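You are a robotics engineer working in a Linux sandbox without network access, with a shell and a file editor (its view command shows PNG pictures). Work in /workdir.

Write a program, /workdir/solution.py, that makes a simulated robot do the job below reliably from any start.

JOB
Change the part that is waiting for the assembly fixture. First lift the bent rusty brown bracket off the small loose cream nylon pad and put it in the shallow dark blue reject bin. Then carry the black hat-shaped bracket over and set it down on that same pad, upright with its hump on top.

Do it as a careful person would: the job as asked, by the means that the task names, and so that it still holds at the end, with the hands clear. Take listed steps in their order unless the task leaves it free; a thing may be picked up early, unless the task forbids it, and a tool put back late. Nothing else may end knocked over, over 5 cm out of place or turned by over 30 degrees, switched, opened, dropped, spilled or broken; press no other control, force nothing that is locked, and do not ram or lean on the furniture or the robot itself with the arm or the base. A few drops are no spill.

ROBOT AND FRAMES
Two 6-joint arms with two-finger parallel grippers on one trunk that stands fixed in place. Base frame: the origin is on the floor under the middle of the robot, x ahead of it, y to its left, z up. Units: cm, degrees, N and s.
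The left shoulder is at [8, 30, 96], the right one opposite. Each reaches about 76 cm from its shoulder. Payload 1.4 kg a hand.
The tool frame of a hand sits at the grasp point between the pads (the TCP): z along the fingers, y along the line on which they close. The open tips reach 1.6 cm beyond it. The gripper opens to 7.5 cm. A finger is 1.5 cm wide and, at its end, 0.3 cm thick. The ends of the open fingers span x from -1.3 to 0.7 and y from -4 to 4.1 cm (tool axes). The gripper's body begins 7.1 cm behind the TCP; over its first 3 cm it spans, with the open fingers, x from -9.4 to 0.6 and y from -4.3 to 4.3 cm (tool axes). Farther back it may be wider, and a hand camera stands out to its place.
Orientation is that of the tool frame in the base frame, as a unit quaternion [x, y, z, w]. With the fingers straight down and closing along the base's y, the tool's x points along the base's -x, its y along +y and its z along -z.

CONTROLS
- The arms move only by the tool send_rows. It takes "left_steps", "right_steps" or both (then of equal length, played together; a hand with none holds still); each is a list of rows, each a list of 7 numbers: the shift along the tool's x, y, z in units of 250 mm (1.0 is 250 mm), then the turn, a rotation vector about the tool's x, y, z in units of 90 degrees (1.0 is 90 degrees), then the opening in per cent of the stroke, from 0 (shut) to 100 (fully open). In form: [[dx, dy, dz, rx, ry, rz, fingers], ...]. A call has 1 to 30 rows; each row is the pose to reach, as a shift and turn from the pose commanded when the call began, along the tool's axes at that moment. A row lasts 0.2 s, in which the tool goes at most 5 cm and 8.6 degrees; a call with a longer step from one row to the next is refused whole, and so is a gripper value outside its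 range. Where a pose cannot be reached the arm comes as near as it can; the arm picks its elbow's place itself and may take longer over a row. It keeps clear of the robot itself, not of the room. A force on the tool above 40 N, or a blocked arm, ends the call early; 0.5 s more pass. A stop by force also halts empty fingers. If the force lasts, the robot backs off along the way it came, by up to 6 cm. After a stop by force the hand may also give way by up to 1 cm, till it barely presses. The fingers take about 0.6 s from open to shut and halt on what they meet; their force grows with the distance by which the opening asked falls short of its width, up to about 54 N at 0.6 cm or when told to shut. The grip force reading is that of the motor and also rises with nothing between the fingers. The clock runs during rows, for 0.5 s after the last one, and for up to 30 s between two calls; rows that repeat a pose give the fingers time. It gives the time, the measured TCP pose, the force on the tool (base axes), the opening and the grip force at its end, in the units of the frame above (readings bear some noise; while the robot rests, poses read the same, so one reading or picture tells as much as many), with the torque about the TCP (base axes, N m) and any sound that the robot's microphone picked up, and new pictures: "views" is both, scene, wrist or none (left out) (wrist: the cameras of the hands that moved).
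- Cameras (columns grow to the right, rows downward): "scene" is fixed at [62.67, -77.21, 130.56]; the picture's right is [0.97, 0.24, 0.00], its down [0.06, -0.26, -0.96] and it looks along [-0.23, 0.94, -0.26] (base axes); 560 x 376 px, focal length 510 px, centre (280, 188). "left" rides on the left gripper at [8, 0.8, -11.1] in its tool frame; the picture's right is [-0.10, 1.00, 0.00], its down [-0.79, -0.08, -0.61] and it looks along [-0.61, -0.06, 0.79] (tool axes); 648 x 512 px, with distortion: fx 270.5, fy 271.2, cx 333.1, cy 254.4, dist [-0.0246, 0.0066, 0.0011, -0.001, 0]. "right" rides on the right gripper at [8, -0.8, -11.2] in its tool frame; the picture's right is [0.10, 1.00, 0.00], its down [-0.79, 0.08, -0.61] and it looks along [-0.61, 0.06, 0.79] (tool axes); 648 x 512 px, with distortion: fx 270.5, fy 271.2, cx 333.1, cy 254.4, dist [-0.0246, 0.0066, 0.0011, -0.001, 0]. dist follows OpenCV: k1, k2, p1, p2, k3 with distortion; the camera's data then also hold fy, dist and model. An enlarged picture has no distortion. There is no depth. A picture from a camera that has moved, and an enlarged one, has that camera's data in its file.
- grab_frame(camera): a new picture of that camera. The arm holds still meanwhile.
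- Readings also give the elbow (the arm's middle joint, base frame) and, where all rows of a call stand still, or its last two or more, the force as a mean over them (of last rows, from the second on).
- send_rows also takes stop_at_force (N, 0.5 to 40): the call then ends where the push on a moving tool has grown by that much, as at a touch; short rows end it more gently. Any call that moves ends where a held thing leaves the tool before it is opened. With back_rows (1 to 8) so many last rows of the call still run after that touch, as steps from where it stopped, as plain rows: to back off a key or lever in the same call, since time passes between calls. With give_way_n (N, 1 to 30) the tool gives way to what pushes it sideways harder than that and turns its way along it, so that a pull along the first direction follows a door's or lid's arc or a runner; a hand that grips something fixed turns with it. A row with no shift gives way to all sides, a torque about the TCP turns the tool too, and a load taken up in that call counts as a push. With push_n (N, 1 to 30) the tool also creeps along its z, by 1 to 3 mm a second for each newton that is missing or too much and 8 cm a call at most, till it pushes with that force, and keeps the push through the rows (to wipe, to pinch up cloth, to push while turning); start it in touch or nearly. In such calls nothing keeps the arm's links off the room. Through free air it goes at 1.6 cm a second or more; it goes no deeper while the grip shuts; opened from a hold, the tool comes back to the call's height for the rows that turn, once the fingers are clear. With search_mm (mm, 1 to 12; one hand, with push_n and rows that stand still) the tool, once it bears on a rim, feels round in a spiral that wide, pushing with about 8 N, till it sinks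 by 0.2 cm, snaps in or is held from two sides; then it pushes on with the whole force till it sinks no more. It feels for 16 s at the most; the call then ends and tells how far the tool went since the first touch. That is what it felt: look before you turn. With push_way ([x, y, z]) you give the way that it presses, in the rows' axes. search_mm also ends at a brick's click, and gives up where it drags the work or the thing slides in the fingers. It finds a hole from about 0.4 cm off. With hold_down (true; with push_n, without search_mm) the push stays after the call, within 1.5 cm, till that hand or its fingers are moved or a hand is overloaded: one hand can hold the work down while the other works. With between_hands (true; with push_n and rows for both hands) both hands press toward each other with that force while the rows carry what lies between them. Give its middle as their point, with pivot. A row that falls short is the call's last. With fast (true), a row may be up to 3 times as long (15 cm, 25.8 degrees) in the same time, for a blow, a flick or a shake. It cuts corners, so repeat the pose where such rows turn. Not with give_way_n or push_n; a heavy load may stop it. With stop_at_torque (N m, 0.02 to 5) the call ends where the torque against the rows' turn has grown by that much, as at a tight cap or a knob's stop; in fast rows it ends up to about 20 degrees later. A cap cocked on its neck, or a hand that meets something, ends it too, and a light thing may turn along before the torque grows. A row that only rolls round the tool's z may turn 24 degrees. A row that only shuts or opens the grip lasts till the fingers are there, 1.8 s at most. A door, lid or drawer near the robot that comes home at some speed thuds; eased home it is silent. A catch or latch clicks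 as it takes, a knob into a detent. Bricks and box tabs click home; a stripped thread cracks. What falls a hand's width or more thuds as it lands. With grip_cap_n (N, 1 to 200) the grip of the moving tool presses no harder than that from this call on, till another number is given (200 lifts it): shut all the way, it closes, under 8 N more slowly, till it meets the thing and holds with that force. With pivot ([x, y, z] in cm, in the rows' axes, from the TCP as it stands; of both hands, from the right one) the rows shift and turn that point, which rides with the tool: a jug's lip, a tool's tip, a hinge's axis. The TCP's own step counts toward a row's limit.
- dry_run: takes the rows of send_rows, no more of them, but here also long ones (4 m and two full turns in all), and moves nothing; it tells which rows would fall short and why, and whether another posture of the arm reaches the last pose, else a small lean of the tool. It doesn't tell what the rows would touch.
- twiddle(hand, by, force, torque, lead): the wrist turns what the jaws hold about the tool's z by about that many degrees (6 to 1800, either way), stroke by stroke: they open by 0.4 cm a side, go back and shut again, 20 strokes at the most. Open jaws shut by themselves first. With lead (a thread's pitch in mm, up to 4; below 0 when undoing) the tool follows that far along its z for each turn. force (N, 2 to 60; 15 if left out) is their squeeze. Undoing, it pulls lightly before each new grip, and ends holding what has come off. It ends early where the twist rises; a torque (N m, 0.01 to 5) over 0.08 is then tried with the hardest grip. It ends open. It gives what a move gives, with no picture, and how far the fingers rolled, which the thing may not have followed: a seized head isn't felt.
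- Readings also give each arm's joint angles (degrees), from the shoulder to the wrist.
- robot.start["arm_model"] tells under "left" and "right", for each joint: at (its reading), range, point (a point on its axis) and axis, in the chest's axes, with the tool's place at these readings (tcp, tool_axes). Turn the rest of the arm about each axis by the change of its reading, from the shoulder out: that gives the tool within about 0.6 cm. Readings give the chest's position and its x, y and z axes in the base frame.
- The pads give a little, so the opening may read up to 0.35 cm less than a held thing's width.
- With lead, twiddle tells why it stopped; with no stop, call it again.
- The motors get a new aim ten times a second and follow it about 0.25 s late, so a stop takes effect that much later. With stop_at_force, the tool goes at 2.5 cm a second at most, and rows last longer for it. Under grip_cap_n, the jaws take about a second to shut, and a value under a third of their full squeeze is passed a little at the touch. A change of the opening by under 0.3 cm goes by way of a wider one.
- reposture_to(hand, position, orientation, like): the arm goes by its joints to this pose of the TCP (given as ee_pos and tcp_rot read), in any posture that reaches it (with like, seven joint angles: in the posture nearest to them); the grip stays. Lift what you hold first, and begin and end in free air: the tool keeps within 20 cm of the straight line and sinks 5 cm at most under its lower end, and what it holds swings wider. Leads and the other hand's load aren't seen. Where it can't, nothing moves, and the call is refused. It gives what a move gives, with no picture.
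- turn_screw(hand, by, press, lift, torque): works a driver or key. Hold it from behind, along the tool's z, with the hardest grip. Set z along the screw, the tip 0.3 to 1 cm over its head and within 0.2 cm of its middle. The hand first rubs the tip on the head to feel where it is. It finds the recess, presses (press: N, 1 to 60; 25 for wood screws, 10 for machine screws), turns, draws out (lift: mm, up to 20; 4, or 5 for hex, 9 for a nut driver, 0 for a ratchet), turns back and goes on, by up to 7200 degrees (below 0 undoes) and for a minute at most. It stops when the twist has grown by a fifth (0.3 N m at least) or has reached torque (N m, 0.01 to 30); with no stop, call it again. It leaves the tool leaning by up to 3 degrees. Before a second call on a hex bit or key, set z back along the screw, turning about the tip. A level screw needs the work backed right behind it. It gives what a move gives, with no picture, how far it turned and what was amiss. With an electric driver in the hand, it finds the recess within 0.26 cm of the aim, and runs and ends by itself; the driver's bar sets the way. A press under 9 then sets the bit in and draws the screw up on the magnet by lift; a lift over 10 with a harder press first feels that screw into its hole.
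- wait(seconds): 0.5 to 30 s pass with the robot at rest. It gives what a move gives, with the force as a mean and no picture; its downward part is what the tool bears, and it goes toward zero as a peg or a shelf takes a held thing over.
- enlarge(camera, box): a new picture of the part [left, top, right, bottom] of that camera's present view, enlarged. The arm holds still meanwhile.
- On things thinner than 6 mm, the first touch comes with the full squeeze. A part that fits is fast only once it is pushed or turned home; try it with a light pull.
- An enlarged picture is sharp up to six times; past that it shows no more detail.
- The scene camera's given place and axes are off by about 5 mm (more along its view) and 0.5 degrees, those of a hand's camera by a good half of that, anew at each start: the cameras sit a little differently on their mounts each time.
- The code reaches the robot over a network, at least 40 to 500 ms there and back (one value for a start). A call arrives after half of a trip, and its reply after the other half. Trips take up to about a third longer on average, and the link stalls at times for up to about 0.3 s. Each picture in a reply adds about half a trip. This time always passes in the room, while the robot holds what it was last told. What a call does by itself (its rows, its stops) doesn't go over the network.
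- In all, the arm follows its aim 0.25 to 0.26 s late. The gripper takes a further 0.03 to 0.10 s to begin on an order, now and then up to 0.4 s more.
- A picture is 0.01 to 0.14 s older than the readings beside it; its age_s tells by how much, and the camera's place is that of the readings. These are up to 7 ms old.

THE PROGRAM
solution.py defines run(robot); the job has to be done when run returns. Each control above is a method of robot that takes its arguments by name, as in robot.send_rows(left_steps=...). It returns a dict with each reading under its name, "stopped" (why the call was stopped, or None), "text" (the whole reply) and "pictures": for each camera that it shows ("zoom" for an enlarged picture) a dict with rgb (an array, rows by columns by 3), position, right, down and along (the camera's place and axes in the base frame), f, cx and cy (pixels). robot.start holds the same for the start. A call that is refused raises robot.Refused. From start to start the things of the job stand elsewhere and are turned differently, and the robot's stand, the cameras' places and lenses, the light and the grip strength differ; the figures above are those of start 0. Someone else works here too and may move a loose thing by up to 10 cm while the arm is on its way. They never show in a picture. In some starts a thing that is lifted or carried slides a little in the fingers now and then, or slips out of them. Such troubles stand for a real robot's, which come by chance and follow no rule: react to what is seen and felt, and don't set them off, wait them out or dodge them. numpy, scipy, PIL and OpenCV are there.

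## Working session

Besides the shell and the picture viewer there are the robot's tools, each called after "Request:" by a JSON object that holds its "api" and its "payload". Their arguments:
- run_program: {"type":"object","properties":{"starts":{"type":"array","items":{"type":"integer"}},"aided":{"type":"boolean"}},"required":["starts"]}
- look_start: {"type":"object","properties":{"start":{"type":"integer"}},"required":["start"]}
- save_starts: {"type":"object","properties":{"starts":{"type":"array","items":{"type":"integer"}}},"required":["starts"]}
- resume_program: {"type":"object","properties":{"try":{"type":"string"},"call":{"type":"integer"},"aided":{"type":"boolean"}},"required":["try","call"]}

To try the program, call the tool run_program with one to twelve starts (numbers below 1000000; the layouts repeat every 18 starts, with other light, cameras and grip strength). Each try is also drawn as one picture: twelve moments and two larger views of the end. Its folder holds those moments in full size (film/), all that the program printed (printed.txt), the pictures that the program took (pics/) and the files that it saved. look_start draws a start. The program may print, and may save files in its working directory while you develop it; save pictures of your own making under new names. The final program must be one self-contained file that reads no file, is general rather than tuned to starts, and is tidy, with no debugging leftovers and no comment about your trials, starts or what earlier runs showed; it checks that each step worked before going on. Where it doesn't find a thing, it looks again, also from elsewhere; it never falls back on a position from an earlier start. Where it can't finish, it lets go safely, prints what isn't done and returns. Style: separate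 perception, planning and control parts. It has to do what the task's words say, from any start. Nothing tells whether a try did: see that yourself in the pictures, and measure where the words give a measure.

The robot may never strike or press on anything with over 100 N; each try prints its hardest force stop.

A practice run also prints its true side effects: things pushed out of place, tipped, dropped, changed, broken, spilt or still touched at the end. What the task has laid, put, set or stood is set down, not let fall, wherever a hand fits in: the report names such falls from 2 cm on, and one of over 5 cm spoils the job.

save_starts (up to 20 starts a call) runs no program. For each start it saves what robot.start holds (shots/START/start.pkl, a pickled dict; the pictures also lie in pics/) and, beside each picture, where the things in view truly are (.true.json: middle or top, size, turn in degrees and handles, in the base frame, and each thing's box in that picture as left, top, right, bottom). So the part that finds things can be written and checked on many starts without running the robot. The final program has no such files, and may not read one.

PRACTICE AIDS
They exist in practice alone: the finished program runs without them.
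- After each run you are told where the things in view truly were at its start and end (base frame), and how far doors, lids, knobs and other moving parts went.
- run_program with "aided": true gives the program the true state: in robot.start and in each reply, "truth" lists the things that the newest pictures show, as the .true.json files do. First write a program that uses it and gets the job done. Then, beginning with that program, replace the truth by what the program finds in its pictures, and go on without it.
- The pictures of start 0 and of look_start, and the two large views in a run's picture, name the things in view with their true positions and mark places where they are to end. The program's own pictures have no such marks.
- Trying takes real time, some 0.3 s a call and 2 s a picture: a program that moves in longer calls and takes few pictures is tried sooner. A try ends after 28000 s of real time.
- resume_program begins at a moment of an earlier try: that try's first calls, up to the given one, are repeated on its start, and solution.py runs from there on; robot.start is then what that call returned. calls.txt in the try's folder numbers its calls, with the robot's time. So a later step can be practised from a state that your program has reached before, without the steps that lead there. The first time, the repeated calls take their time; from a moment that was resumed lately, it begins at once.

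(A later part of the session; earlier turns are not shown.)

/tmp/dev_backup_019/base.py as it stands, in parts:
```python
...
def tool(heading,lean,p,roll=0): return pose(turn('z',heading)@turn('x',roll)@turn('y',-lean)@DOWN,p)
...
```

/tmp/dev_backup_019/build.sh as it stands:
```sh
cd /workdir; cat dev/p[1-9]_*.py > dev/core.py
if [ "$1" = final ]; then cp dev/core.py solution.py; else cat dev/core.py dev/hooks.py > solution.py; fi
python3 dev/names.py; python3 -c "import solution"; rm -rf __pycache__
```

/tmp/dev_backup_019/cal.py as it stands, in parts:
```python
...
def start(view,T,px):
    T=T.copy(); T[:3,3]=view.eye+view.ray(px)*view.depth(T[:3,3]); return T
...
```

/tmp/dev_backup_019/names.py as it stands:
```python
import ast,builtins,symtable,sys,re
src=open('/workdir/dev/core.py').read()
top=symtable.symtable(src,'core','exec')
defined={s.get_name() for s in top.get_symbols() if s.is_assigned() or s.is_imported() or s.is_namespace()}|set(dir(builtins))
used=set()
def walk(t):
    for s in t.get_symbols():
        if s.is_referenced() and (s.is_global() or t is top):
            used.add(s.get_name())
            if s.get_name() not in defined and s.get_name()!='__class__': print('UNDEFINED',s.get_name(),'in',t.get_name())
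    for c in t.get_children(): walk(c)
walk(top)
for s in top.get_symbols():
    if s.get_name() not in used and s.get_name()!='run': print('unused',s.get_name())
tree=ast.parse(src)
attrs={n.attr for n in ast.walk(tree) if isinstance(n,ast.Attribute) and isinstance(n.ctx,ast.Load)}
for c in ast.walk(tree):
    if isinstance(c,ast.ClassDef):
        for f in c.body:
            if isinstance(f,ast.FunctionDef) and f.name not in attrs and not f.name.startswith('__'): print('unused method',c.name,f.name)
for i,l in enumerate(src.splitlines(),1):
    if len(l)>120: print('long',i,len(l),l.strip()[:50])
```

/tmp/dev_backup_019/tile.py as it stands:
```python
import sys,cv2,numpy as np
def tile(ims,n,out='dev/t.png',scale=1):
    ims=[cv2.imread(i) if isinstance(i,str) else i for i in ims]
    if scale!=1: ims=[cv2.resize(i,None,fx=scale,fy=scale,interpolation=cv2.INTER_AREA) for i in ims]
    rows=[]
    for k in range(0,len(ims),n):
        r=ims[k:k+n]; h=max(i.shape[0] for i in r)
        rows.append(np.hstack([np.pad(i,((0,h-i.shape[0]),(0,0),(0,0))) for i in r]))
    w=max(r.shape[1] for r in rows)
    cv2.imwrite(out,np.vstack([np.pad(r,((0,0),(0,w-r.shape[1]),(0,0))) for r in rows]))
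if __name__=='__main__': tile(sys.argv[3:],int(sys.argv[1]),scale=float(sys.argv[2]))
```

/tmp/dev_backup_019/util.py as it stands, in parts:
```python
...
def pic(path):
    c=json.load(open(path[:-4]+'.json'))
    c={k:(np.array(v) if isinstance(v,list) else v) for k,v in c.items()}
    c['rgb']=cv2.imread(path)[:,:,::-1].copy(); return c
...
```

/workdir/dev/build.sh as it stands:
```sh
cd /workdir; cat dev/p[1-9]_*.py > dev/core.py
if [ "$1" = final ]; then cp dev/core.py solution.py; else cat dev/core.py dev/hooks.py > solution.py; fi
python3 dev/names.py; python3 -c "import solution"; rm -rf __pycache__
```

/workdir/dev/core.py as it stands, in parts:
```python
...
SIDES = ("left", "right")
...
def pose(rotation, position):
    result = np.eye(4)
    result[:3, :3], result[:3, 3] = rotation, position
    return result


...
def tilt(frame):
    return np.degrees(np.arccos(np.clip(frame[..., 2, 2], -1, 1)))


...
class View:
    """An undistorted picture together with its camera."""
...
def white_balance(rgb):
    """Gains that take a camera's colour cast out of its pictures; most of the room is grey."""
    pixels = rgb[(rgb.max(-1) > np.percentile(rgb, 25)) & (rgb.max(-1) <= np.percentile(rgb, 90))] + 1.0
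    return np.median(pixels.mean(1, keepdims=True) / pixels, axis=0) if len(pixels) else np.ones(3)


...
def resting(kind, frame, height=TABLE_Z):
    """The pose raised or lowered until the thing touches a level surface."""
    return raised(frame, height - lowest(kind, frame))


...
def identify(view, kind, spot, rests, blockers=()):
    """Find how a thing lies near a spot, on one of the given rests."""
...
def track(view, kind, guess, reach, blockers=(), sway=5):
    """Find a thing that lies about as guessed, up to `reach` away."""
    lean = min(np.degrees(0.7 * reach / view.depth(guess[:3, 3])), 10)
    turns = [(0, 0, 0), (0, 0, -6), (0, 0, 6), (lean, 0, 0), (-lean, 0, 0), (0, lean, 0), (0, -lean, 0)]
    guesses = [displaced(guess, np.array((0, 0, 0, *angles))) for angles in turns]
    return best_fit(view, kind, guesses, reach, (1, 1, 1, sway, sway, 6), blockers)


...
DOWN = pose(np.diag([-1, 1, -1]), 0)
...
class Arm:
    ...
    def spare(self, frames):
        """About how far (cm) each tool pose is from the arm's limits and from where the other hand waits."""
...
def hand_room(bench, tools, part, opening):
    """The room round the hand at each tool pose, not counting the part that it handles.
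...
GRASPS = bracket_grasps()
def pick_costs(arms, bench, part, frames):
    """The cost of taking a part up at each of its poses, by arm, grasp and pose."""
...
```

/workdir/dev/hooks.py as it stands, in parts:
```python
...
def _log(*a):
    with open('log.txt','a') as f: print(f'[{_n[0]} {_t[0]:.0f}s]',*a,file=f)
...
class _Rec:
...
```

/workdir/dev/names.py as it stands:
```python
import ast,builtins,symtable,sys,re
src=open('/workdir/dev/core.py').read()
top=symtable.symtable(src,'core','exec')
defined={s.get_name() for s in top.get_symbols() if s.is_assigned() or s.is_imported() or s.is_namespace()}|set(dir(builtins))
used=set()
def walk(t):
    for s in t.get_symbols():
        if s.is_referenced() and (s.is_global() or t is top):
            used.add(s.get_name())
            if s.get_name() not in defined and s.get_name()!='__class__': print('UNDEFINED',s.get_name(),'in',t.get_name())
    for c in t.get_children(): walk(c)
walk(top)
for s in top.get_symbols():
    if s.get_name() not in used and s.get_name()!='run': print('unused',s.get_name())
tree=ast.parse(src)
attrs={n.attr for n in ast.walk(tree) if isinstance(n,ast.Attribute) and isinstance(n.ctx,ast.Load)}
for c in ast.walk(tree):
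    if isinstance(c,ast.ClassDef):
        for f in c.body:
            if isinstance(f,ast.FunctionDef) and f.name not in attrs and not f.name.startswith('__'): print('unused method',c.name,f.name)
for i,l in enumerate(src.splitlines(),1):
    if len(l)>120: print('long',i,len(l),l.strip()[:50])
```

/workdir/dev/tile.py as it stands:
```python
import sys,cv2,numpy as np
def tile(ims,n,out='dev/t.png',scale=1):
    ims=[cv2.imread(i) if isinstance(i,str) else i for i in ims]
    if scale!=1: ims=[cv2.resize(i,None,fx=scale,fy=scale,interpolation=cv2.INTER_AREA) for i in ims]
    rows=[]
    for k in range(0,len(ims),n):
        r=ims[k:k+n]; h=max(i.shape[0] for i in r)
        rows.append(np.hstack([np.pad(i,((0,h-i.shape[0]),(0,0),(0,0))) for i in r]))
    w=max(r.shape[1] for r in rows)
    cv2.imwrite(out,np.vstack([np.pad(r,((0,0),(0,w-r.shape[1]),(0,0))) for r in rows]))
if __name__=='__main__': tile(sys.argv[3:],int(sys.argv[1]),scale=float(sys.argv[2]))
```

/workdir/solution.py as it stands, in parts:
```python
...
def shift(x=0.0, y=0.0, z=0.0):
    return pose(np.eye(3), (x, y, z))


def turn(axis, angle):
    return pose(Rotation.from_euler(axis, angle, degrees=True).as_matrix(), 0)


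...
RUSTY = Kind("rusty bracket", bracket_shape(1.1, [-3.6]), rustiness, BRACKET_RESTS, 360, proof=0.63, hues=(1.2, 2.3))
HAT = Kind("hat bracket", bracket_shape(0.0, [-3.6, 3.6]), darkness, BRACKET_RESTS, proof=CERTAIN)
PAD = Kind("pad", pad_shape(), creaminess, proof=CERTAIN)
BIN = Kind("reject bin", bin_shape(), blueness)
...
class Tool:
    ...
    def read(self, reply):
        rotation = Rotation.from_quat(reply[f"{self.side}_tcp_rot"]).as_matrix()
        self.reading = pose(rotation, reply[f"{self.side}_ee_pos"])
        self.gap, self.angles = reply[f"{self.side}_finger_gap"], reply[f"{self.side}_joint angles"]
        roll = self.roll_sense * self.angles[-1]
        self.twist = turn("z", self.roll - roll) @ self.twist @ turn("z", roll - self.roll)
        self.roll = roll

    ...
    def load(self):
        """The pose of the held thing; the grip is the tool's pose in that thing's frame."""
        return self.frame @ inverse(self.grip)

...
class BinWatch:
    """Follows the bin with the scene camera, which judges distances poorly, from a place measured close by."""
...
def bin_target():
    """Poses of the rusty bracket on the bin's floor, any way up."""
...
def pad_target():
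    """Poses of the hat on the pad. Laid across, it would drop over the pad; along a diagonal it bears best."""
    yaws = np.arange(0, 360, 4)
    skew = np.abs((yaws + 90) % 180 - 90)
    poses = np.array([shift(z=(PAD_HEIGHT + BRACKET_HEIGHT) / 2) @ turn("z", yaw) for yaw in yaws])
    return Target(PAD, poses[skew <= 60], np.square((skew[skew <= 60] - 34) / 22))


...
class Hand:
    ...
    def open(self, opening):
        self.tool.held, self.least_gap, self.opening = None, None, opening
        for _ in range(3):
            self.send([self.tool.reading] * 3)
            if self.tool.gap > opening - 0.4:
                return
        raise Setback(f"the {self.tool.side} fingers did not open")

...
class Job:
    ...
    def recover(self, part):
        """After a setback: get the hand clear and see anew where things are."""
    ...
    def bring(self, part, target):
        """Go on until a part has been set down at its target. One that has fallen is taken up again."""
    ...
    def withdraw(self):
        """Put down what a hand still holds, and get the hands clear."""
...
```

View /workdir/runs/051_start609/film.png

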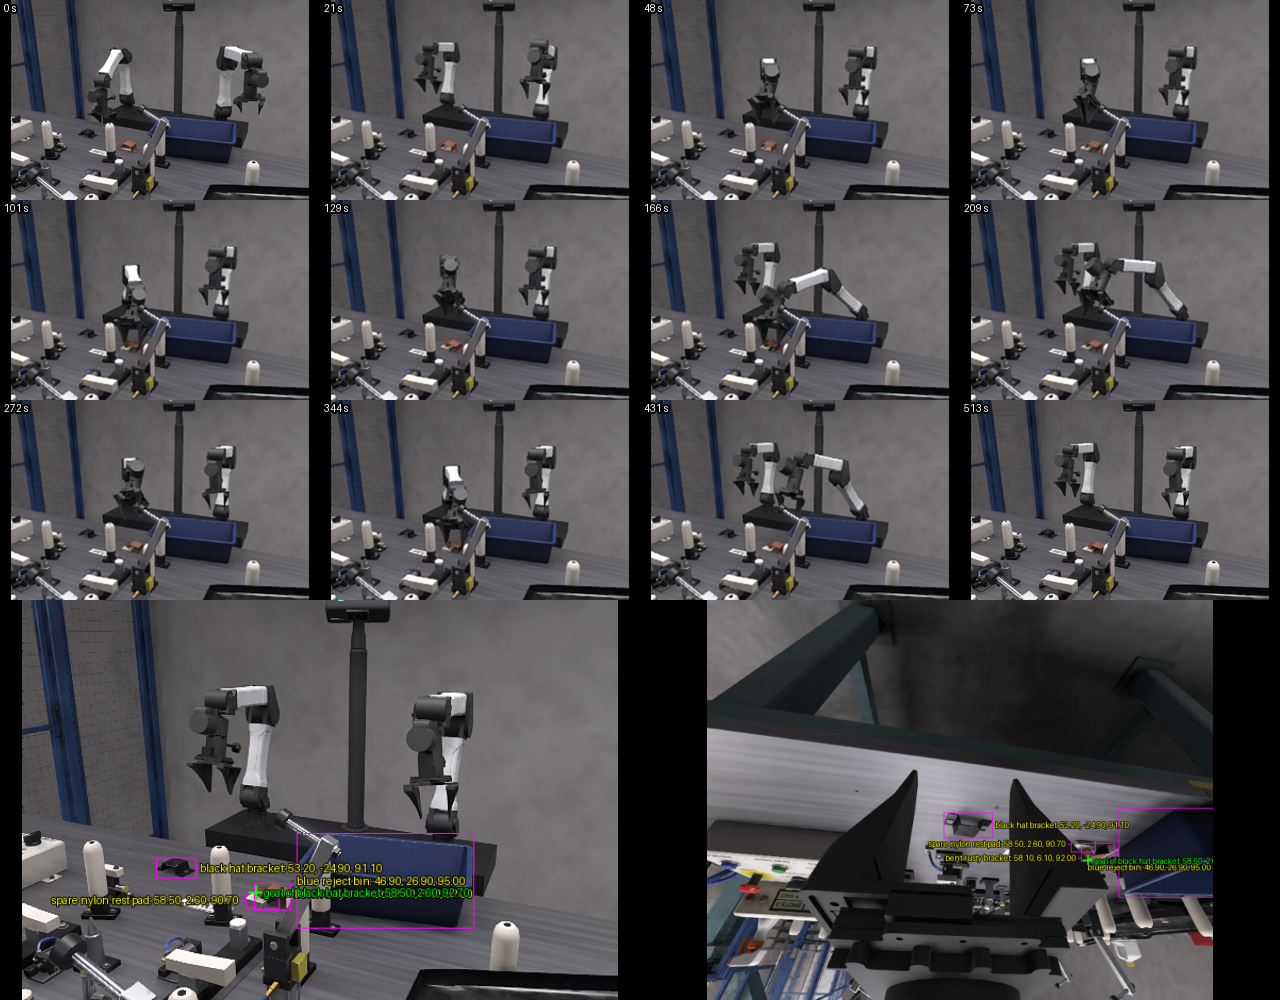

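```bash
cd /workdir && ls runs/051_start609 && ls runs/051_start609/pics | grep png | tr '\n' ' ' && cut -c1-170 runs/051_start609/calls.txt | sed -n 30,130p; cat dev/hooks.py
```

```text
calls.txt
film
film.png
pics
printed.txt
solution.py
000_left.png 000_right.png 000_scene.png 006_scene.png 007_zoom.png 011_left.png 012_zoom.png 016_scene.png 017_zoom.png 018_scene.png 019_zoom.png 020_zoom.png 024_zoom.png 025_zoom.png 030_zoom.png 031_zoom.png 035_zoom.png 038_zoom.png 047_zoom.png 051_right.png 052_zoom.png 054_zoom.png 058_zoom.png 059_zoom.png 062_zoom.png 068_zoom.png 074_zoom.png 080_zoom.png 084_zoom.png 088_right.png 089_zoom.png 091_zoom.png 096_zoom.png 098_zoom.png 101_zoom.png 109_zoom.png 115_zoom.png 120_zoom.png 124_zoom.png 127_left.png 128_zoom.png 129_zoom.png 134_zoom.png 135_zoom.png 137_zoom.png 144_zoom.png 149_zoom.png 155_zoom.png 158_zoom.png 164_right.png 165_zoom.png 166_zoom.png 170_zoom.png 171_zoom.png 173_zoom.png 178_zoom.png 184_zoom.png 189_zoom.png 191_zoom.png 196_right.png 197_zoom.png 198_zoom.png 202_zoom.png 203_zoom.png 205_zoom.png 210_zoom.png 216_zoom.png 221_zoom.png 225_zoom.png 229_right.png 230_zoom.png 231_zoom.png 236_zoom.png 237_zoom.png 240_zoom.png 245_zoom.png 251_zoom.png 256_zoom.png 259_zoom.png 265_left.png 266_zoom.png 267_zoom.png 271_zoom.png 272_zoom.png 275_zoom.png 281_zoom.png 286_zoom.png 292_zoom.png 295_zoom.png 299_right.png 300_zoom.png 301_zoom.png 30 57.3 s send_rows
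31 58.3 s send_rows
32 58.4 s enlarge
33 61.1 s send_rows
34 63.9 s send_rows
35 67.5 s send_rows
36 68.9 s send_rows
37 72.8 s send_rows
38 72.9 s enlarge
39 74.7 s send_rows
40 75.8 s send_rows
41 77.6 s send_rows
42 77.7 s grab_frame
43 78.8 s enlarge
44 81.8 s enlarge
45 89.3 s send_rows
46 91.2 s send_rows
47 91.3 s enlarge
48 91.6 s enlarge
49 95.0 s send_rows
50 95.1 s enlarge
51 98.2 s send_rows
52 99.6 s send_rows
53 100.8 s send_rows
54 102.3 s send_rows
55 102.4 s enlarge
56 104.1 s send_rows
57 105.7 s send_rows
58 106.9 s send_rows
59 108.2 s send_rows
60 108.3 s enlarge
61 110.0 s send_rows
62 111.4 s send_rows
63 112.6 s send_rows
64 113.8 s send_rows
65 113.9 s enlarge
66 117.9 s send_rows
67 121.7 s send_rows
68 121.9 s enlarge
69 124.2 s send_rows
70 126.0 s send_rows
71 127.9 s send_rows
72 128.0 s grab_frame
73 128.8 s enlarge
74 132.9 s enlarge
75 147.6 s send_rows
76 153.7 s send_rows
77 155.3 s send_rows
78 155.4 s enlarge
79 155.7 s enlarge
80 158.0 s send_rows
81 160.0 s send_rows
82 160.1 s enlarge
83 161.8 s send_rows
84 163.2 s send_rows
85 165.7 s send_rows
86 166.9 s send_rows
87 168.1 s send_rows
88 169.3 s send_rows
89 169.5 s enlarge
90 171.1 s send_rows
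91 172.3 s send_rows
92 173.5 s send_rows
93 174.7 s send_rows
94 174.8 s enlarge
95 176.4 s send_rows
96 177.7 s send_rows
97 178.9 s send_rows
98 180.1 s send_rows
99 180.2 s enlarge
100 184.9 s send_rows
101 187.9 s send_rows
102 188.1 s enlarge
103 189.7 s send_rows
104 191.8 s send_rows
105 191.9 s grab_frame
106 193.1 s enlarge
107 196.8 s enlarge
108 208.9 s send_rows
109 210.8 s send_rows
110 210.9 s enlarge
111 211.2 s enlarge
112 214.3 s send_rows
113 214.4 s enlarge
114 216.2 s send_rows
115 218.5 s send_rows
116 219.7 s send_rows
117 220.9 s send_rows
118 222.2 s send_rows
119 222.3 s enlarge
120 224.1 s send_rows
121 225.3 s send_rows
122 226.5 s send_rows
123 227.7 s send_rows
124 227.8 s enlarge
125 229.8 s send_rows
126 231.0 s send_rows
127 232.2 s send_rows
128 233.4 s send_rows
129 233.6 s enlarge
130 238.1 s send_rows


# ---- development hooks ----
import pickle, time, traceback, os
np.set_printoptions(suppress=True, linewidth=200)
_tr=[None]; _tools={}; _n=[0]; _t=[0]; _p=[0]
def _log(*a):
    with open('log.txt','a') as f: print(f'[{_n[0]} {_t[0]:.0f}s]',*a,file=f)
def _hl(T):
    e=Rotation.from_matrix((T@DOWN)[:3,:3]).as_euler('ZXY',degrees=True); return f'{T[:3,3].round(1)} h{e[0]:.0f} r{e[1]:.0f} l{-e[2]:.0f}'
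def _ob(T):
    return 'None' if T is None else f'{T[:3,3].round(1)} y{np.degrees(np.arctan2(T[1,0],T[0,0])):.0f} t{tilt(T):.0f}'
class _Rec:
    def __init__(s,robot): s._r=robot; s.start=robot.start; s.Refused=robot.Refused
    def __getattr__(s,name):
        def call(**kw):
            _n[0]+=1; r=getattr(s._r,name)(**kw); _t[0]=r.get('t',_t[0]); s.last=r; _tr[0]=r.get('truth')
            _p[0]+=len(r.get('pictures') or {})
            odd=[k for k in r if 'reach' in k or 'sound' in k or 'hear' in k]
            if odd: _log('   ODD',{k:r[k] for k in odd})
            return r
        return call
_send=Hand.send
def _s(self,frames,**o):
    _tools[self.tool.side]=self.tool; aim=self.tool.drift@frames[-1]@self.tool.twist
    try: return _send(self,frames,**o)
    finally:
        r=self.robot.last; e=offset(frames[-1],self.tool.reading)
        _log('    mv',self.tool.side[0],len(frames),_hl(aim),'err',e[:3].round(1),f'{np.linalg.norm(e[3:]):.0f} gap',self.tool.gap,'F',np.round(r.get(self.tool.side+'_wrist_force',0)),r.get('stopped') or '')
Hand.send=_s
_depth=[0]
def _wrapfit(name):
    fn=globals()[name]
    def w(view,kind,guess,*a,**k):
        _depth[0]+=1
        try: f=fn(view,kind,guess,*a,**k)
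        finally: _depth[0]-=1
        if not _depth[0]:
            d=offset(guess,f.pose) if 'track' in name else None
            _log('  ',name,kind.name,_ob(f.pose),f's{f.support:.2f} v{f.seen:.2f} e{f.detail:.2f}','' if d is None else f'd{d[:3].round(1)} {d[3:].round()}')
            with open('fits.pkl','ab') as fh:
                bl=[x for x in a if isinstance(x,list)]
                pickle.dump(dict(truth=_tr[0],tools={k:dict(reading=t.reading,frame=t.frame,grip=t.grip,held=t.held and t.held.name) for k,t in _tools.items()},n=_n[0],p=_p[0],name=name,kind=kind.name,frame=view.frame,guess=guess,pose=f.pose,support=f.support,seen=f.seen,args=[x for x in a if not isinstance(x,list)],blockers=[(s.solids,p) for s,p in (bl[0] if bl else [])]),fh)
        return f
    globals()[name]=w
_wrapfit('track'); _wrapfit('track_widely'); _wrapfit('identify')
_fl=follow
def follow(v,k,known,b):
    f=_fl(v,k,known,b); _log('   follow','None' if f is None else f's{f.support:.2f} v{f.seen:.2f} d{offset(known,f.pose)[[0,1,5]].round(1)}'); return f
_fo=finger_offset
def finger_offset(v,g):
    F=_fo(v,g); _log('   fingers',g,None if F is None else F[:3,3].round(2)); return F
_al=Tool.align
def _a(s,seen,known):
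    r=_al(s,seen,known); _log('   align',s.side[0],'FAIL' if r is None else 'same' if np.allclose(r,known,atol=1e-3) else 'SLID','drift',s.drift[:3,3].round(1),'twist',offset(np.eye(4),s.twist)[3:].round()); return r
Tool.align=_a
_cg=choose_grasp
def choose_grasp(arm,b,part,t):
    g=_cg(arm,b,part,t)
    if g: T=b.poses[part]@g.frame; _log('GRASP',part.name,arm.tool.side,_hl(T),f'op{g.opening} c{g.cost:.1f} sp{arm.spare(T):.1f} rm{hand_room(b,T,part,g.opening):.1f}')
    return g
_go=choose_goal
def choose_goal(arm,b,t):
    g=_go(arm,b,t)
    if g.poses is not None: P=placed(b,g); T=P@arm.tool.grip; _log('GOAL',g.base and g.base.name,_hl(T),_ob(P),f'c{g.costs:.1f} sp{arm.spare(T):.1f} rm{hand_room(b,T,arm.tool.held,release_opening(arm.tool)):.1f}')
    return g
def _si(s,m): Exception.__init__(s,m); _log('SETBACK',m)
Setback.__init__=_si
_rg=HandCamera.regauge
def _r(self,view):
    t=self.tool; g=t.grip; _rg(self,view); d=offset(inverse(g),inverse(t.grip))
    f=fit_edges(view,t.held.shape,inverse(t.grip),(1e-3,)*6,t.held.cue,[(finger_shape(t.gap,.12),np.eye(4))],.05)
    _log('SLIDE' if np.linalg.norm(d[:3])>.3 or np.linalg.norm(d[3:])>5 or g is t.grip else '   hold',d[:3].round(2),d[3:].round(),f's{f.support:.2f} gap',t.gap,'tip',apply(t.grip,[(0.6,0,1.6)])[0].round(2))
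    with open('fits.pkl','ab') as fh: pickle.dump(dict(n=_n[0],p=_p[0],name='hold',kind=t.held.name,frame=view.frame,guess=inverse(g),pose=inverse(t.grip),support=f.support,seen=f.seen,args=[t.gap,t.frame],blockers=[(finger_shape(t.gap,.12).solids,np.eye(4))]),fh)
HandCamera.regauge=_r
_td=Hand.touch_down
def _tdn(s,h,l):
    r=_td(s,h,l); _log('TOUCH',r,f'above {s.tool.frame[2,3]-h:.2f} leeway {l}','load',_ob(s.tool.load)); return r
Hand.touch_down=_tdn
_run=run
def run(robot):
    try: _run(_Rec(robot)); _log('END')
    except Exception: _log(traceback.format_exc()); raise
```

```bash
cd /workdir && python3 - <<'E'
import cv2,numpy as np
ids="038 047 052 054 062 068 074 080 084 101 109 115 120 144 149 155".split()
ims=[]
for i in ids:
    im=cv2.imread(f'runs/051_start609/pics/{i}_zoom.png'); im=cv2.resize(im,(400,316)); cv2.putText(im,i,(5,20),0,.7,(0,0,255),2); ims.append(im)
cv2.imwrite('dev/t.png',np.vstack([np.hstack(ims[k:k+4]) for k in range(0,16,4)]))
E
ls dev | tr '\n' ' '
```

```text
A.png B.png C.png D.png base.py build.sh cal.py cal2.py cal3.py cal4.py cal5.py core.py draw.py ed.py exp.py exp_grip.py falls.py holds.py holds2.py hooks.py hue.pkl key.sh lg.sh losses.py m0.png m1.png mont.py names.py p1_geometry.py p2_fit.py p3_search.py p4_state.py p5_plan.py p6_control.py p7_job.py pics.py seq.py shapefit.py show.py sum.sh t.png t1.py t10.py t11.py t12.py t13.py t14.py t15.py t16.py t17.py t18.py t19.py t2.py t20.py t21.py t22.py t23.py t24.py t25.py t26.py t27.py t28.py t29.py t3.py t30.py t31.py t32.py t33.py t34.py t35.py t36.py t37.py t38.py t39.py t4.py t40.py t41.py t42.py t5.py t6.py t7.py t8.py t9.py tile.py tri.py util.py z.png 
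```

View /workdir/dev/t.png

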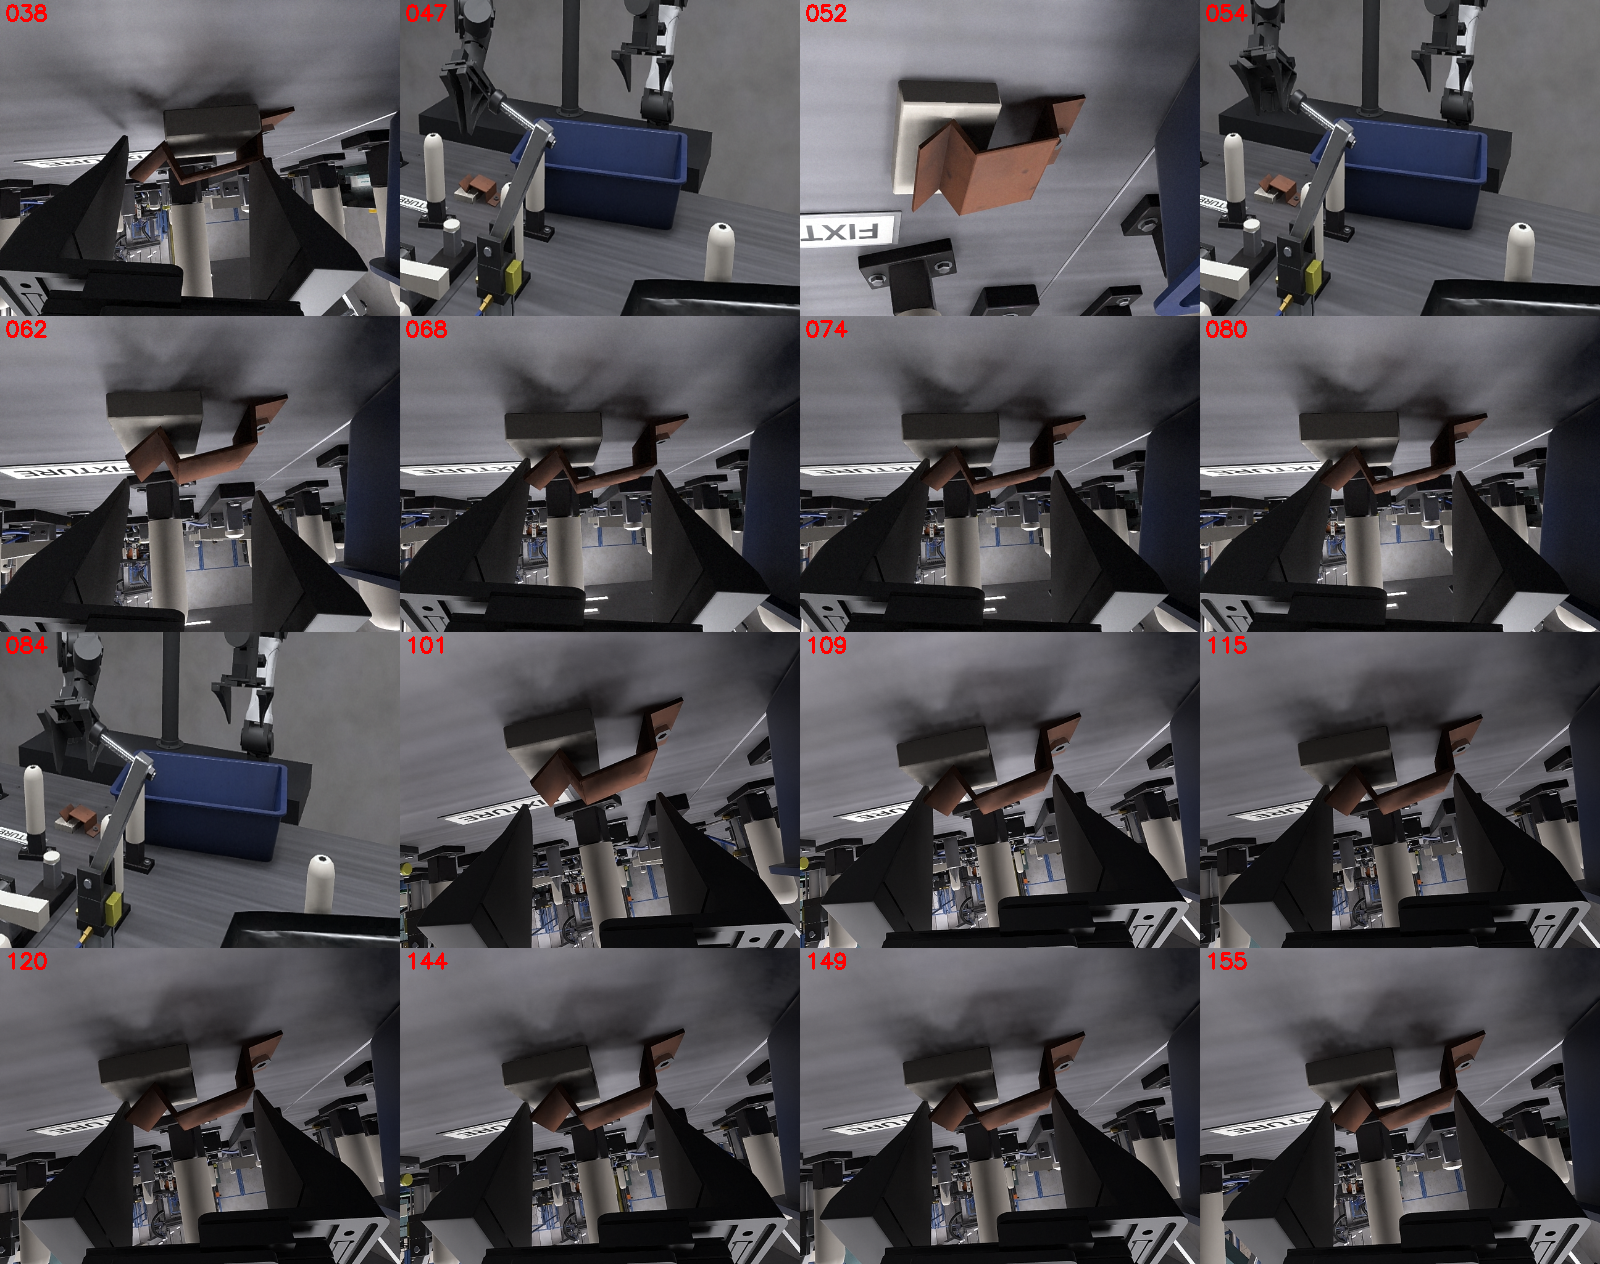

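```bash
cd /workdir && cat dev/util.py | head -60; sed -n 1,42p runs/051_start609/calls.txt | tr '\n' ';'; cat runs/051_start609/pics/068_zoom.json; cat runs/051_start609/pics/074_zoom.json;  cat runs/051_start609/pics/080_zoom.json; cp solution.py dev/final_051.py
```

```text
import json,cv2,numpy as np,pickle,glob,os,sys
sys.path.insert(0,'/workdir/dev')
from tile import tile
def pic(path):
    c=json.load(open(path[:-4]+'.json'))
    c={k:(np.array(v) if isinstance(v,list) else v) for k,v in c.items()}
    c['rgb']=cv2.imread(path)[:,:,::-1].copy(); return c
def calls(run):
    out=[]
    with open(run+'/calls.pkl','rb') as f:
        while True:
            try: out.append(pickle.load(f))
            except EOFError: return out
1 1.4 s send_rows;2 4.2 s send_rows;3 5.9 s send_rows;4 8.9 s send_rows;5 9.0 s grab_frame;6 9.9 s enlarge;7 13.4 s send_rows;8 15.8 s send_rows;9 15.9 s grab_frame;10 18.3 s enlarge;11 21.4 s send_rows;12 22.8 s send_rows;13 22.9 s grab_frame;14 23.8 s enlarge;15 25.4 s grab_frame;16 26.4 s enlarge;17 27.8 s enlarge;18 42.3 s send_rows;19 44.2 s send_rows;20 44.3 s enlarge;21 44.5 s enlarge;22 46.6 s send_rows;23 47.8 s send_rows;24 49.2 s send_rows;25 49.3 s enlarge;26 49.6 s enlarge;27 52.7 s send_rows;28 54.3 s send_rows;29 54.4 s enlarge;30 57.3 s send_rows;31 58.3 s send_rows;32 58.4 s enlarge;33 61.1 s send_rows;34 63.9 s send_rows;35 67.5 s send_rows;36 68.9 s send_rows;37 72.8 s send_rows;38 72.9 s enlarge;39 74.7 s send_rows;40 75.8 s send_rows;41 77.6 s send_rows;42 77.7 s grab_frame;{"position": [44.11, 1.07, 95.02], "right": [-0.052, 0.9956, 0.078], "down": [0.1847, -0.0672, 0.9805], "along": [0.9814, 0.0655, -0.1804], "f": 383.4, "cx": 316.4, "cy": 284.2, "age_s": 0.022}{"position": [44.26, 0.92, 94.92], "right": [-0.0546, 0.9955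, 0.0772], "down": [0.1868, -0.0658, 0.9802], "along": [0.9809, 0.0679, -0.1824], "f": 381.7, "cx": 315.0, "cy": 284.9, "age_s": 0.022}{"position": [44.48, 0.8, 94.65], "right": [-0.0612, 0.9945, 0.0856], "down": [0.1753, -0.0736, 0.9817], "along": [0.9826, 0.0751, -0.1699], "f": 379.1, "cx": 318.6, "cy": 286.1, "age_s": 0.026}
```

Request:
{"api": "save_starts", "payload": {"starts": [609]}}

```text
shots/609: start.pkl, pics/000_scene.true.json, pics/000_right.true.json, pics/000_left.true.json
```

```bash
cd /workdir && cat > dev/res609.py <<'E'


def run(robot):
    r=_Rec(robot)
    try:
        r.start=pickle.load(open('/workdir/shots/609/start.pkl','rb'))
        job=Job(r); reply=r.wait(seconds=0.5)
        for h in job.hands: h.tool.read(reply)
        b=job.bench; job.hand=job.hands[1]; job.hand.opening=job.hand.tool.gap
        job.bin_watch=BinWatch(job.scene, shift(46.9,26.8,95)@turn('z',9))
        b.poses[BIN]=job.bin_watch.place
        b.poses[HAT]=shift(53.2,-24.9,91.1)@turn('z',83)
        b.poses[RUSTY]=shift(57,3,91.9)@turn('z',-90)
        b.poses[PAD]=shift(58,1.4,90.7); b.back=61
        b.handled.add(RUSTY); b.fallen[RUSTY]=True
        job.ATTEMPTS=NATT
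        job.recover(RUSTY)
        try:
            job.bring(RUSTY,bin_target())
            if NATT>5: job.bring(HAT,pad_target())
        except GiveUp as e: print(e)
        job.withdraw()
    except Exception: _log(traceback.format_exc()); raise
E
sh dev/build.sh && (echo "NATT=2"; cat dev/res609.py) >> solution.py
```

```text
(no output)
```

Request:
{"api": "resume_program", "payload": {"try": "runs/051_start609", "call": 37}}

```text
start 609: the program ran to its end; ended at 225 s after 86 calls; force stops 0; side effects: none; picture: runs/053_start609/film.png
truly, at the start (base frame, cm): bent rusty bracket middle [58.0, 1.6, 91.9], turned -90.0 degrees; blue reject bin middle [46.9, 26.8, 95.0], turned -171.0 degrees; black hat bracket middle [53.2, -24.9, 91.1], turned 83.0 degrees; spare nylon rest pad middle [58.0, 1.4, 90.7], turned -90.0 degrees
truly, at the end (base frame, cm): bent rusty bracket middle [49.8, 22.8, 91.5], turned -63.0 degrees; blue reject bin middle [46.9, 26.8, 95.0], turned -171.0 degrees; black hat bracket middle [53.2, -24.9, 91.1], turned 83.0 degrees; spare nylon rest pad middle [58.5, 2.1, 90.7], turned -88.0 degrees
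truly, parts that move: front left clamp arm turns from 0 (shut) to 115 (open) degrees: 115 at the start, 115 to 115 on the way, 115 at the end
```

```bash
cd /workdir && cut -c1-170 runs/053_start609/log.txt | head -70
```

```text
[2 74s]    track reject bin [46.2 27.8 95.8] y9 t0 s0.91 v1.00 e0.86 d[-0.7  1.   0.8] [ 0.  0. -0.]
[3 77s]     mv r 5 [ 57.8  -0.4 104. ] h-1 r14 l47 err [ 0.  -0.   0.2] 0 gap 1.51 F [-0. -1. -3.] 
[4 77s]    follow s0.91 v1.00 d[-0. -0.  0.]
[5 79s]     mv r 3 [ 57.8  -0.4 104.2] h-2 r14 l47 err [-0.  -0.1  0.2] 0 gap 6.41 F [3. 2. 1.] 
[6 82s]     mv r 12 [ 50.3  -1.3 105. ] h33 r0 l36 err [ 0.2 -0.1 -0.1] 1 gap 6.41 F [ 1.  0. -0.] 
[8 82s]    fingers 6.41 None
[8 82s]    identify rusty bracket [56.5  2.6 90.7] y-89 t13 s0.89 v1.00 e0.68 
[9 82s]    follow s0.91 v1.00 d[-0. -0.  0.]
[9 82s] GRASP rusty bracket right [55.8  1.5 92.9] h-1 r7 l39 op7.5 c1.6 sp2.3 rm2.7
[10 105s]     mv r 11 [ 55.8   0.8 104.9] h0 r12 l46 err [-0.4 -0.   0.8] 1 gap 7.5 F [-1. -1.  0.] 
[11 107s]     mv r 6 [55.8  0.8 98.4] h-1 r8 l39 err [ 0.1  0.1 -0. ] 0 gap 7.5 F [-3. -2. -1.] 
[12 107s]    follow s0.91 v1.00 d[-0. -0.  0.]
[13 107s]    fingers 7.5 [ 0.14 -0.07 -0.53]
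[13 107s]    track rusty bracket [57.9  2.8 90.6] y-89 t11 s0.82 v0.85 e0.74 d[ 1.4  0.3 -1.5] [ 1. -2.  0.]
[13 107s]    align r same drift [-1.2 -0.2  1.6] twist [ 1.  2. -0.]
[13 107s] GRASP rusty bracket right [55.8  1.5 92.9] h-1 r7 l39 op7.5 c1.6 sp2.7 rm2.7
[14 111s]     mv r 9 [55.8  0.9 97.4] h-2 r7 l38 err [-0.2  0.3  0.7] 0 gap 7.5 F [-0.  0.  2.] 
[15 113s]     mv r 7 [55.8  1.1 95.8] h-2 r8 l38 err [ 0.1 -0.  -0.2] 0 gap 7.5 F [1. 1. 3.] 
[16 113s]    fingers 7.5 [ 0.14 -0.07 -0.53]
[16 113s]    track rusty bracket [56.9  2.4 92.3] y-90 t13 s0.91 v1.00 e0.82 d[ 0.4 -0.1  0.1] [-0.  0. -1.]
[16 113s]    align r same drift [-1.6 -0.1  1.5] twist [ 0.  1. -0.]
[17 115s]     mv r 2 [55.8  1.2 95.3] h-1 r8 l38 err [ 0.  -0.1 -0. ] 0 gap 7.5 F [-14.  -8.  -4.] 
[18 117s]     mv r 8 [55.8  1.5 92.9] h-1 r8 l38 err [0.5 0.  0.9] 1 gap 7.5 F [2. 3. 4.] 
[19 118s]     mv r 4 [55.9  1.5 93.1] h-1 r8 l39 err [1.  0.4 0.7] 3 gap 7.5 F [6. 4. 5.] 
[20 120s]     mv r 4 [56.1  1.6 93.2] h-1 r8 l40 err [-0.1 -0.3  0.3] 0 gap 7.5 F [4. 3. 2.] 
[21 121s]     mv r 3 [55.9  1.5 93.1] h-1 r8 l40 err [-0.7 -0.2 -0.7] 2 gap 7.5 F [4. 2. 4.] 
[22 121s]    track rusty bracket [56.7  2.6 92.1] y-89 t13 s0.86 v0.92 e0.78 d[ 0.2  0.1 -0.1] [ 0. -0.  1.]
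[22 121s]    align r same drift [-1.8 -0.1  1.5] twist [1. 1. 0.]
[23 123s]     mv r 4 [55.8  1.5 92.9] h-2 r7 l38 err [-0.7 -0.3 -0.4] 2 gap 7.5 F [-8. -5.  1.] 
[24 124s]     mv r 3 [55.7  1.5 92.8] h-2 r7 l38 err [ 0.2  0.2 -0.4] 0 gap 7.5 F [-6. -3.  1.] 
[25 125s]     mv r 2 [55.8  1.6 92.8] h-2 r7 l38 err [ 0.1  0.1 -0.3] 0 gap 7.5 F [0. 0. 2.] 
[26 126s]     mv r 2 [55.8  1.6 92.8] h-2 r7 l38 err [ 0.1  0.1 -0.3] 0 gap 7.5 F [2. 2. 2.] 
[27 126s]    track rusty bracket [56.9  2.5 92.2] y-87 t12 s0.87 v0.99 e0.81 d[ 0.4 -0.   0.1] [ 0. -0.  2.]
[27 126s]    align r SLID drift [-1.8 -0.1  1.5] twist [1. 1. 0.]
[28 129s]     mv r 5 [55.8  1.6 92.4] h-2 r6 l38 err [0.2 0.1 0.1] 0 gap 6.61 F [4. 4. 2.] 
[29 131s]     mv r 7 [56.   1.7 95.8] h-2 r7 l39 err [-0.5 -0.3 -1.2] 2 gap 6.61 F [ 0.  1. -1.] 
[30 132s]     mv r 3 [55.5  1.3 95.8] h-2 r6 l37 err [0.1 0.1 0.7] 1 gap 6.61 F [-0.  1. -0.] 
[31 132s]    hold [-0.14 -0.    0.04] [-1. -0. -1.] s0.88 gap 6.61 tip [ 0.45 -0.42 -1.58]
[32 132s]    follow s0.91 v1.00 d[-0. -0.  0.]
[32 132s] GOAL None [ 50.6 -11.9  92.6] h26 r8 l31 [ 51.  -10.6  92.3] y-58 t16 c4.8 sp9.0 rm3.1
[32 132s] GOAL None [ 50.6 -11.9  92.6] h26 r8 l31 [ 51.  -10.6  92.3] y-58 t16 c4.8 sp9.0 rm3.1
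[33 135s]     mv r 5 [49.5  1.4 96.5] h-2 r7 l37 err [-0.4 -0.5 -1.8] 3 gap 6.61 F [ 5.  3. -2.] 
[34 137s]     mv r 9 [ 45.  -11.9  96.5] h26 r8 l31 err [0.6 0.7 0.7] 2 gap 6.61 F [ 4.  2. -1.] 
[35 139s]     mv r 4 [ 50.6 -11.9  96.5] h26 r8 l31 err [-0.5 -0.   0.4] 0 gap 6.61 F [-7. -1. -3.] 
[36 139s]    follow s0.91 v1.00 d[-0. -0. -0.]
[37 139s]    hold [-0.01  0.01  0.03] [-0.  0. -0.] s0.91 gap 6.61 tip [ 0.46 -0.45 -1.57]
[37 139s] GOAL None [ 50.5 -12.   92.6] h26 r8 l32 [ 51.  -10.6  92.3] y-58 t16 c3.6 sp9.4 rm3.2
[38 142s]     mv r 8 [ 50.5 -12.   94.6] h27 r8 l32 err [0.2 0.  0.6] 0 gap 6.61 F [0. 1. 0.] 
[39 142s]    hold [-0.    0.01  0.01] [0. 0. 0.] s0.90 gap 6.61 tip [ 0.47 -0.45 -1.57]
[40 143s]     mv r 3 [ 50.7 -12.   94.6] h27 r8 l32 err [ 0.1  0.1 -0. ] 0 gap 6.61 F [1. 1. 2.] 
[41 144s]     mv r 3 [ 50.7 -11.9  94.1] h26 r8 l32 err [0.  0.1 0.1] 0 gap 6.61 F [-0.  1.  1.] 
[42 146s]     mv r 3 [ 50.8 -11.9  93.6] h26 r8 l32 err [ 0. -0.  0.] 0 gap 6.61 F [-1.  1.  0.] 
[43 147s]     mv r 3 [ 50.8 -11.9  93.1] h26 r8 l32 err [0.1 0.  0.1] 0 gap 6.61 F [1. 0. 1.] 
[44 148s]     mv r 3 [ 50.8 -11.9  92.6] h27 r8 l32 err [0.4 0.2 0.5] 1 gap 6.61 F [-2.  0.  2.] 
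[45 149s]     mv r 3 [ 51.2 -11.7  92.5] h27 r8 l33 err [0.3 0.1 0.4] 1 gap 6.61 F [1. 1. 5.] 
[46 150s]     mv r 3 [ 51.4 -11.6  93.8] h27 r8 l34 err [-0.   0.  -0.9] 0 gap 6.61 F [-2.  0. -1.] 
[46 150s] TOUCH True above 0.37 leeway 2.5 load [ 51.9 -10.2  92.7] y-58 t14
[47 152s]     mv r 3 [ 51.4 -11.6  93. ] h27 r8 l34 err [-0.4 -0.1 -0.1] 1 gap 7.5 F [-5. -1. -0.] 
[48 154s]     mv r 10 [ 51.1 -11.7  98.4] h27 r8 l33 err [ 0.  0. -1.] 1 gap 7.5 F [-3.  0. -2.] 
[49 154s]    fingers 7.5 [ 0.14 -0.07 -0.54]
[49 154s]    track rusty bracket [ 51.  -10.3  91.7] y-63 t7 s0.90 v1.00 e0.75 d[-0.9 -0.1  0.5] [-0.  7. -4.]
[50 154s]    follow s0.91 v1.00 d[-0. -0.  0.]
[51 159s]     mv r 6 [ 51.1 -11.8 105. ] h27 r9 l32 err [-0.2  0.1  0.7] 1 gap 7.5 F [-6. -2. -4.] 
[52 164s]     mv r 20 [ 24.5 -30.  105. ] h0 r0 l12 err [0.5 0.  0.3] 0 gap 7.5 F [3. 1. 2.] 
[52 164s] GRASP rusty bracket left [50.7 -9.7 92. ] h-62 r0 l40 op6.4 c0.0 sp2.0 rm3.5
[53 171s]     mv l 29 [ 50.7  -9.7 105.2] h-62 r4 l51 err [0.  0.3 0.3] 1 gap 6.41 F [-5.  4. -3.] 
[54 173s]     mv l 6 [50.7 -9.7 97.5] h-62 r1 l42 err [-0.  -0.2  0.3] 1 gap 6.41 F [ 2. -2.  1.] 
[55 173s]    follow s0.90 v1.00 d[-0. -0. -0.]
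[56 173s]    fingers 6.41 [ 0.03  0.22 -0.14]
[56 173s]    track rusty bracket [52.8 -9.6 91.1] y-61 t3 s0.99 v1.00 e0.94 d[ 1.8  0.7 -0. ] [-1.  3.  1.]
```

```bash
cd /workdir && ls runs/053_start609/pics | grep png | head -14 | tr '\n' ' '; python3 - <<'E'
import cv2,numpy as np,glob
fs=sorted(glob.glob('runs/053_start609/pics/*_zoom.png'))[:8]
ims=[]
for f in fs:
    im=cv2.imread(f); im=cv2.resize(im,(400,316)); cv2.putText(im,f[-12:-9],(5,20),0,.7,(0,0,255),2); ims.append(im)
cv2.imwrite('dev/t.png',np.vstack([np.hstack(ims[k:k+4]) for k in range(0,8,4)]))
E
```

```text
050_zoom.png 052_zoom.png 056_right.png 057_zoom.png 058_zoom.png 063_zoom.png 064_zoom.png 068_zoom.png 075_zoom.png 081_zoom.png 086_zoom.png 087_zoom.png 092_zoom.png 093_zoom.png 
```

View /workdir/dev/t.png

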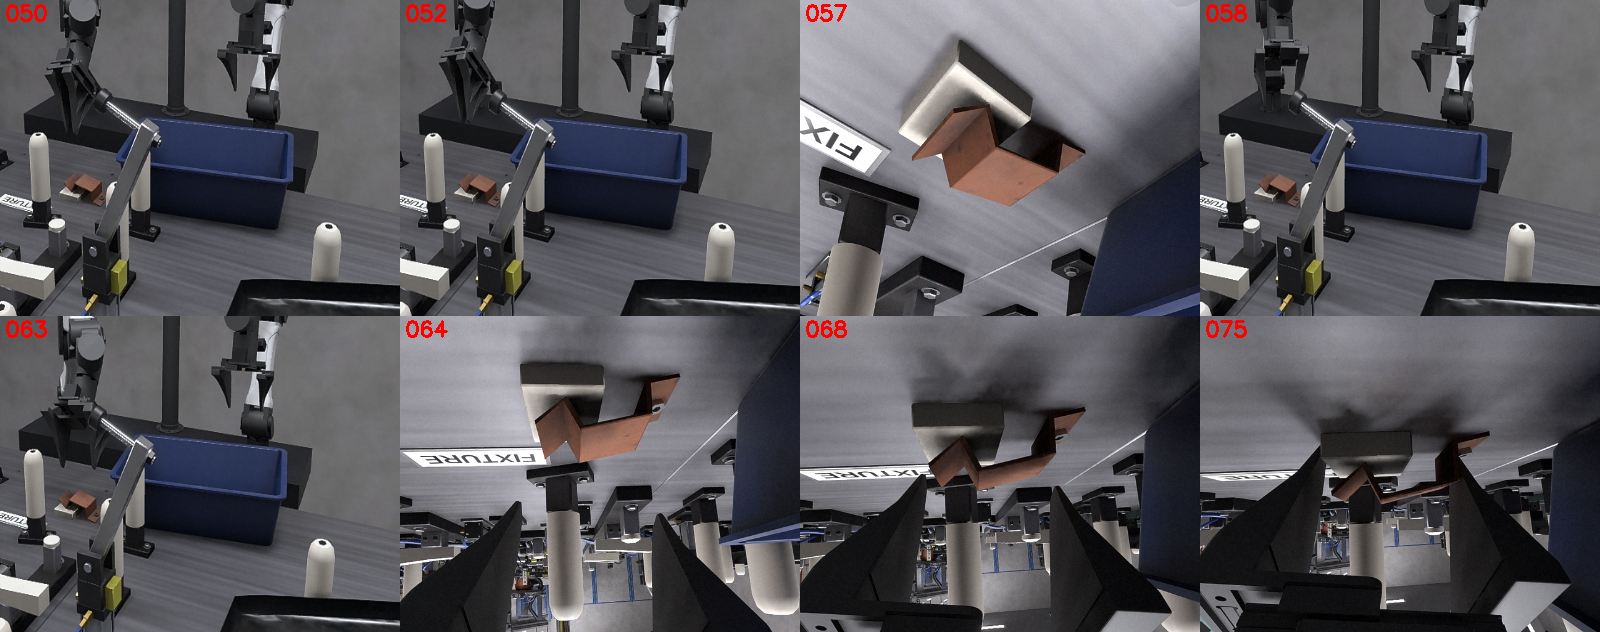

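```bash
cd /workdir && cat > dev/t43.py <<'E'
import sys; sys.path.insert(0,'dev')
from util import *
import core as S
from core import *
class R: pass
r=R(); r.start=pickle.load(open('shots/609/start.pkl','rb'))
# relative poses from the failed try's own pictures
gains=white_balance(View(r.start['pictures']['right']).rgb)
for i in ('052','062','068','080'):
    p=pic(f'runs/051_start609/pics/{i}_zoom.png'); v=View({**p,'rgb':p['rgb']*gains})
    if i=='052': f=identify(v,RUSTY,np.array([57,4,91.]),(0,))
    else: f=track(v,RUSTY,f.pose,3)
    g=track(v,PAD,shift(*(f.pose[:3,3]+(0,-1.5,-1.3))),3.5,[(RUSTY.shape,f.pose)])
    print(i,f.pose[:3,3].round(1),round(tilt(f.pose)),round(f.support,2),'pad rel',(g.pose-f.pose)[:3,3].round(2),round(tilt(g.pose)),np.round(g[1:],2))
job=Job(r); b=job.bench
b.poses[BIN]=shift(46.9,26.8,95)@turn('z',9); b.poses[HAT]=shift(53.2,-24.9,91.1)@turn('z',83)
b.poses[PAD]=shift(58.5,2.3,90.7); b.back=61; b.handled.add(RUSTY)
for y in (5.3,6.0):
    b.poses[RUSTY]=resting(RUSTY,shift(58.1,y,92)@turn('z',-89)@turn('y',-12))
    t=pick_costs(job.arms,b,RUSTY,b.poses[RUSTY][None])[...,0]
    print('y',y,b.poses[RUSTY][2,3])
    for a,g in sorted(np.argwhere(np.isfinite(t)).tolist(),key=lambda x:t[x[0],x[1]])[:14]:
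        G=GRASPS[g]; T=b.poses[RUSTY]@G.frame; e=Rotation.from_matrix((T@DOWN)[:3,:3]).as_euler('ZXY',degrees=True)
        print(SIDES[a],g,G.gap,round(G.cost,1),e.round(),round(t[a,g],1),'room',round(hand_room(b,T,RUSTY,G.opening),1),'spare',round(job.arms[a].spare(T),1))
E
python3 dev/t43.py
```

```text
052 [56.8  2.6 91. ] 12 0.86 pad rel [-0.22 -2.83 -1.21] 5 [0.86 0.71 0.76]
062 [57.5  2.8 91.1] 12 0.89 pad rel [-0.28 -1.39 -0.69] 5 [0.43 0.54 0.41]
068 [57.6  2.8 90.9] 12 0.89 pad rel [-0.12 -0.36 -1.3 ] 4 [0.62 0.78 0.53]
080 [57.7  2.4 90.7] 12 0.87 pad rel [ 2.26 -0.08 -0.25] 9 [0.9  0.55 0.73]
y 5.3 92.0115649694871
y 6.0 92.0115649694871
```

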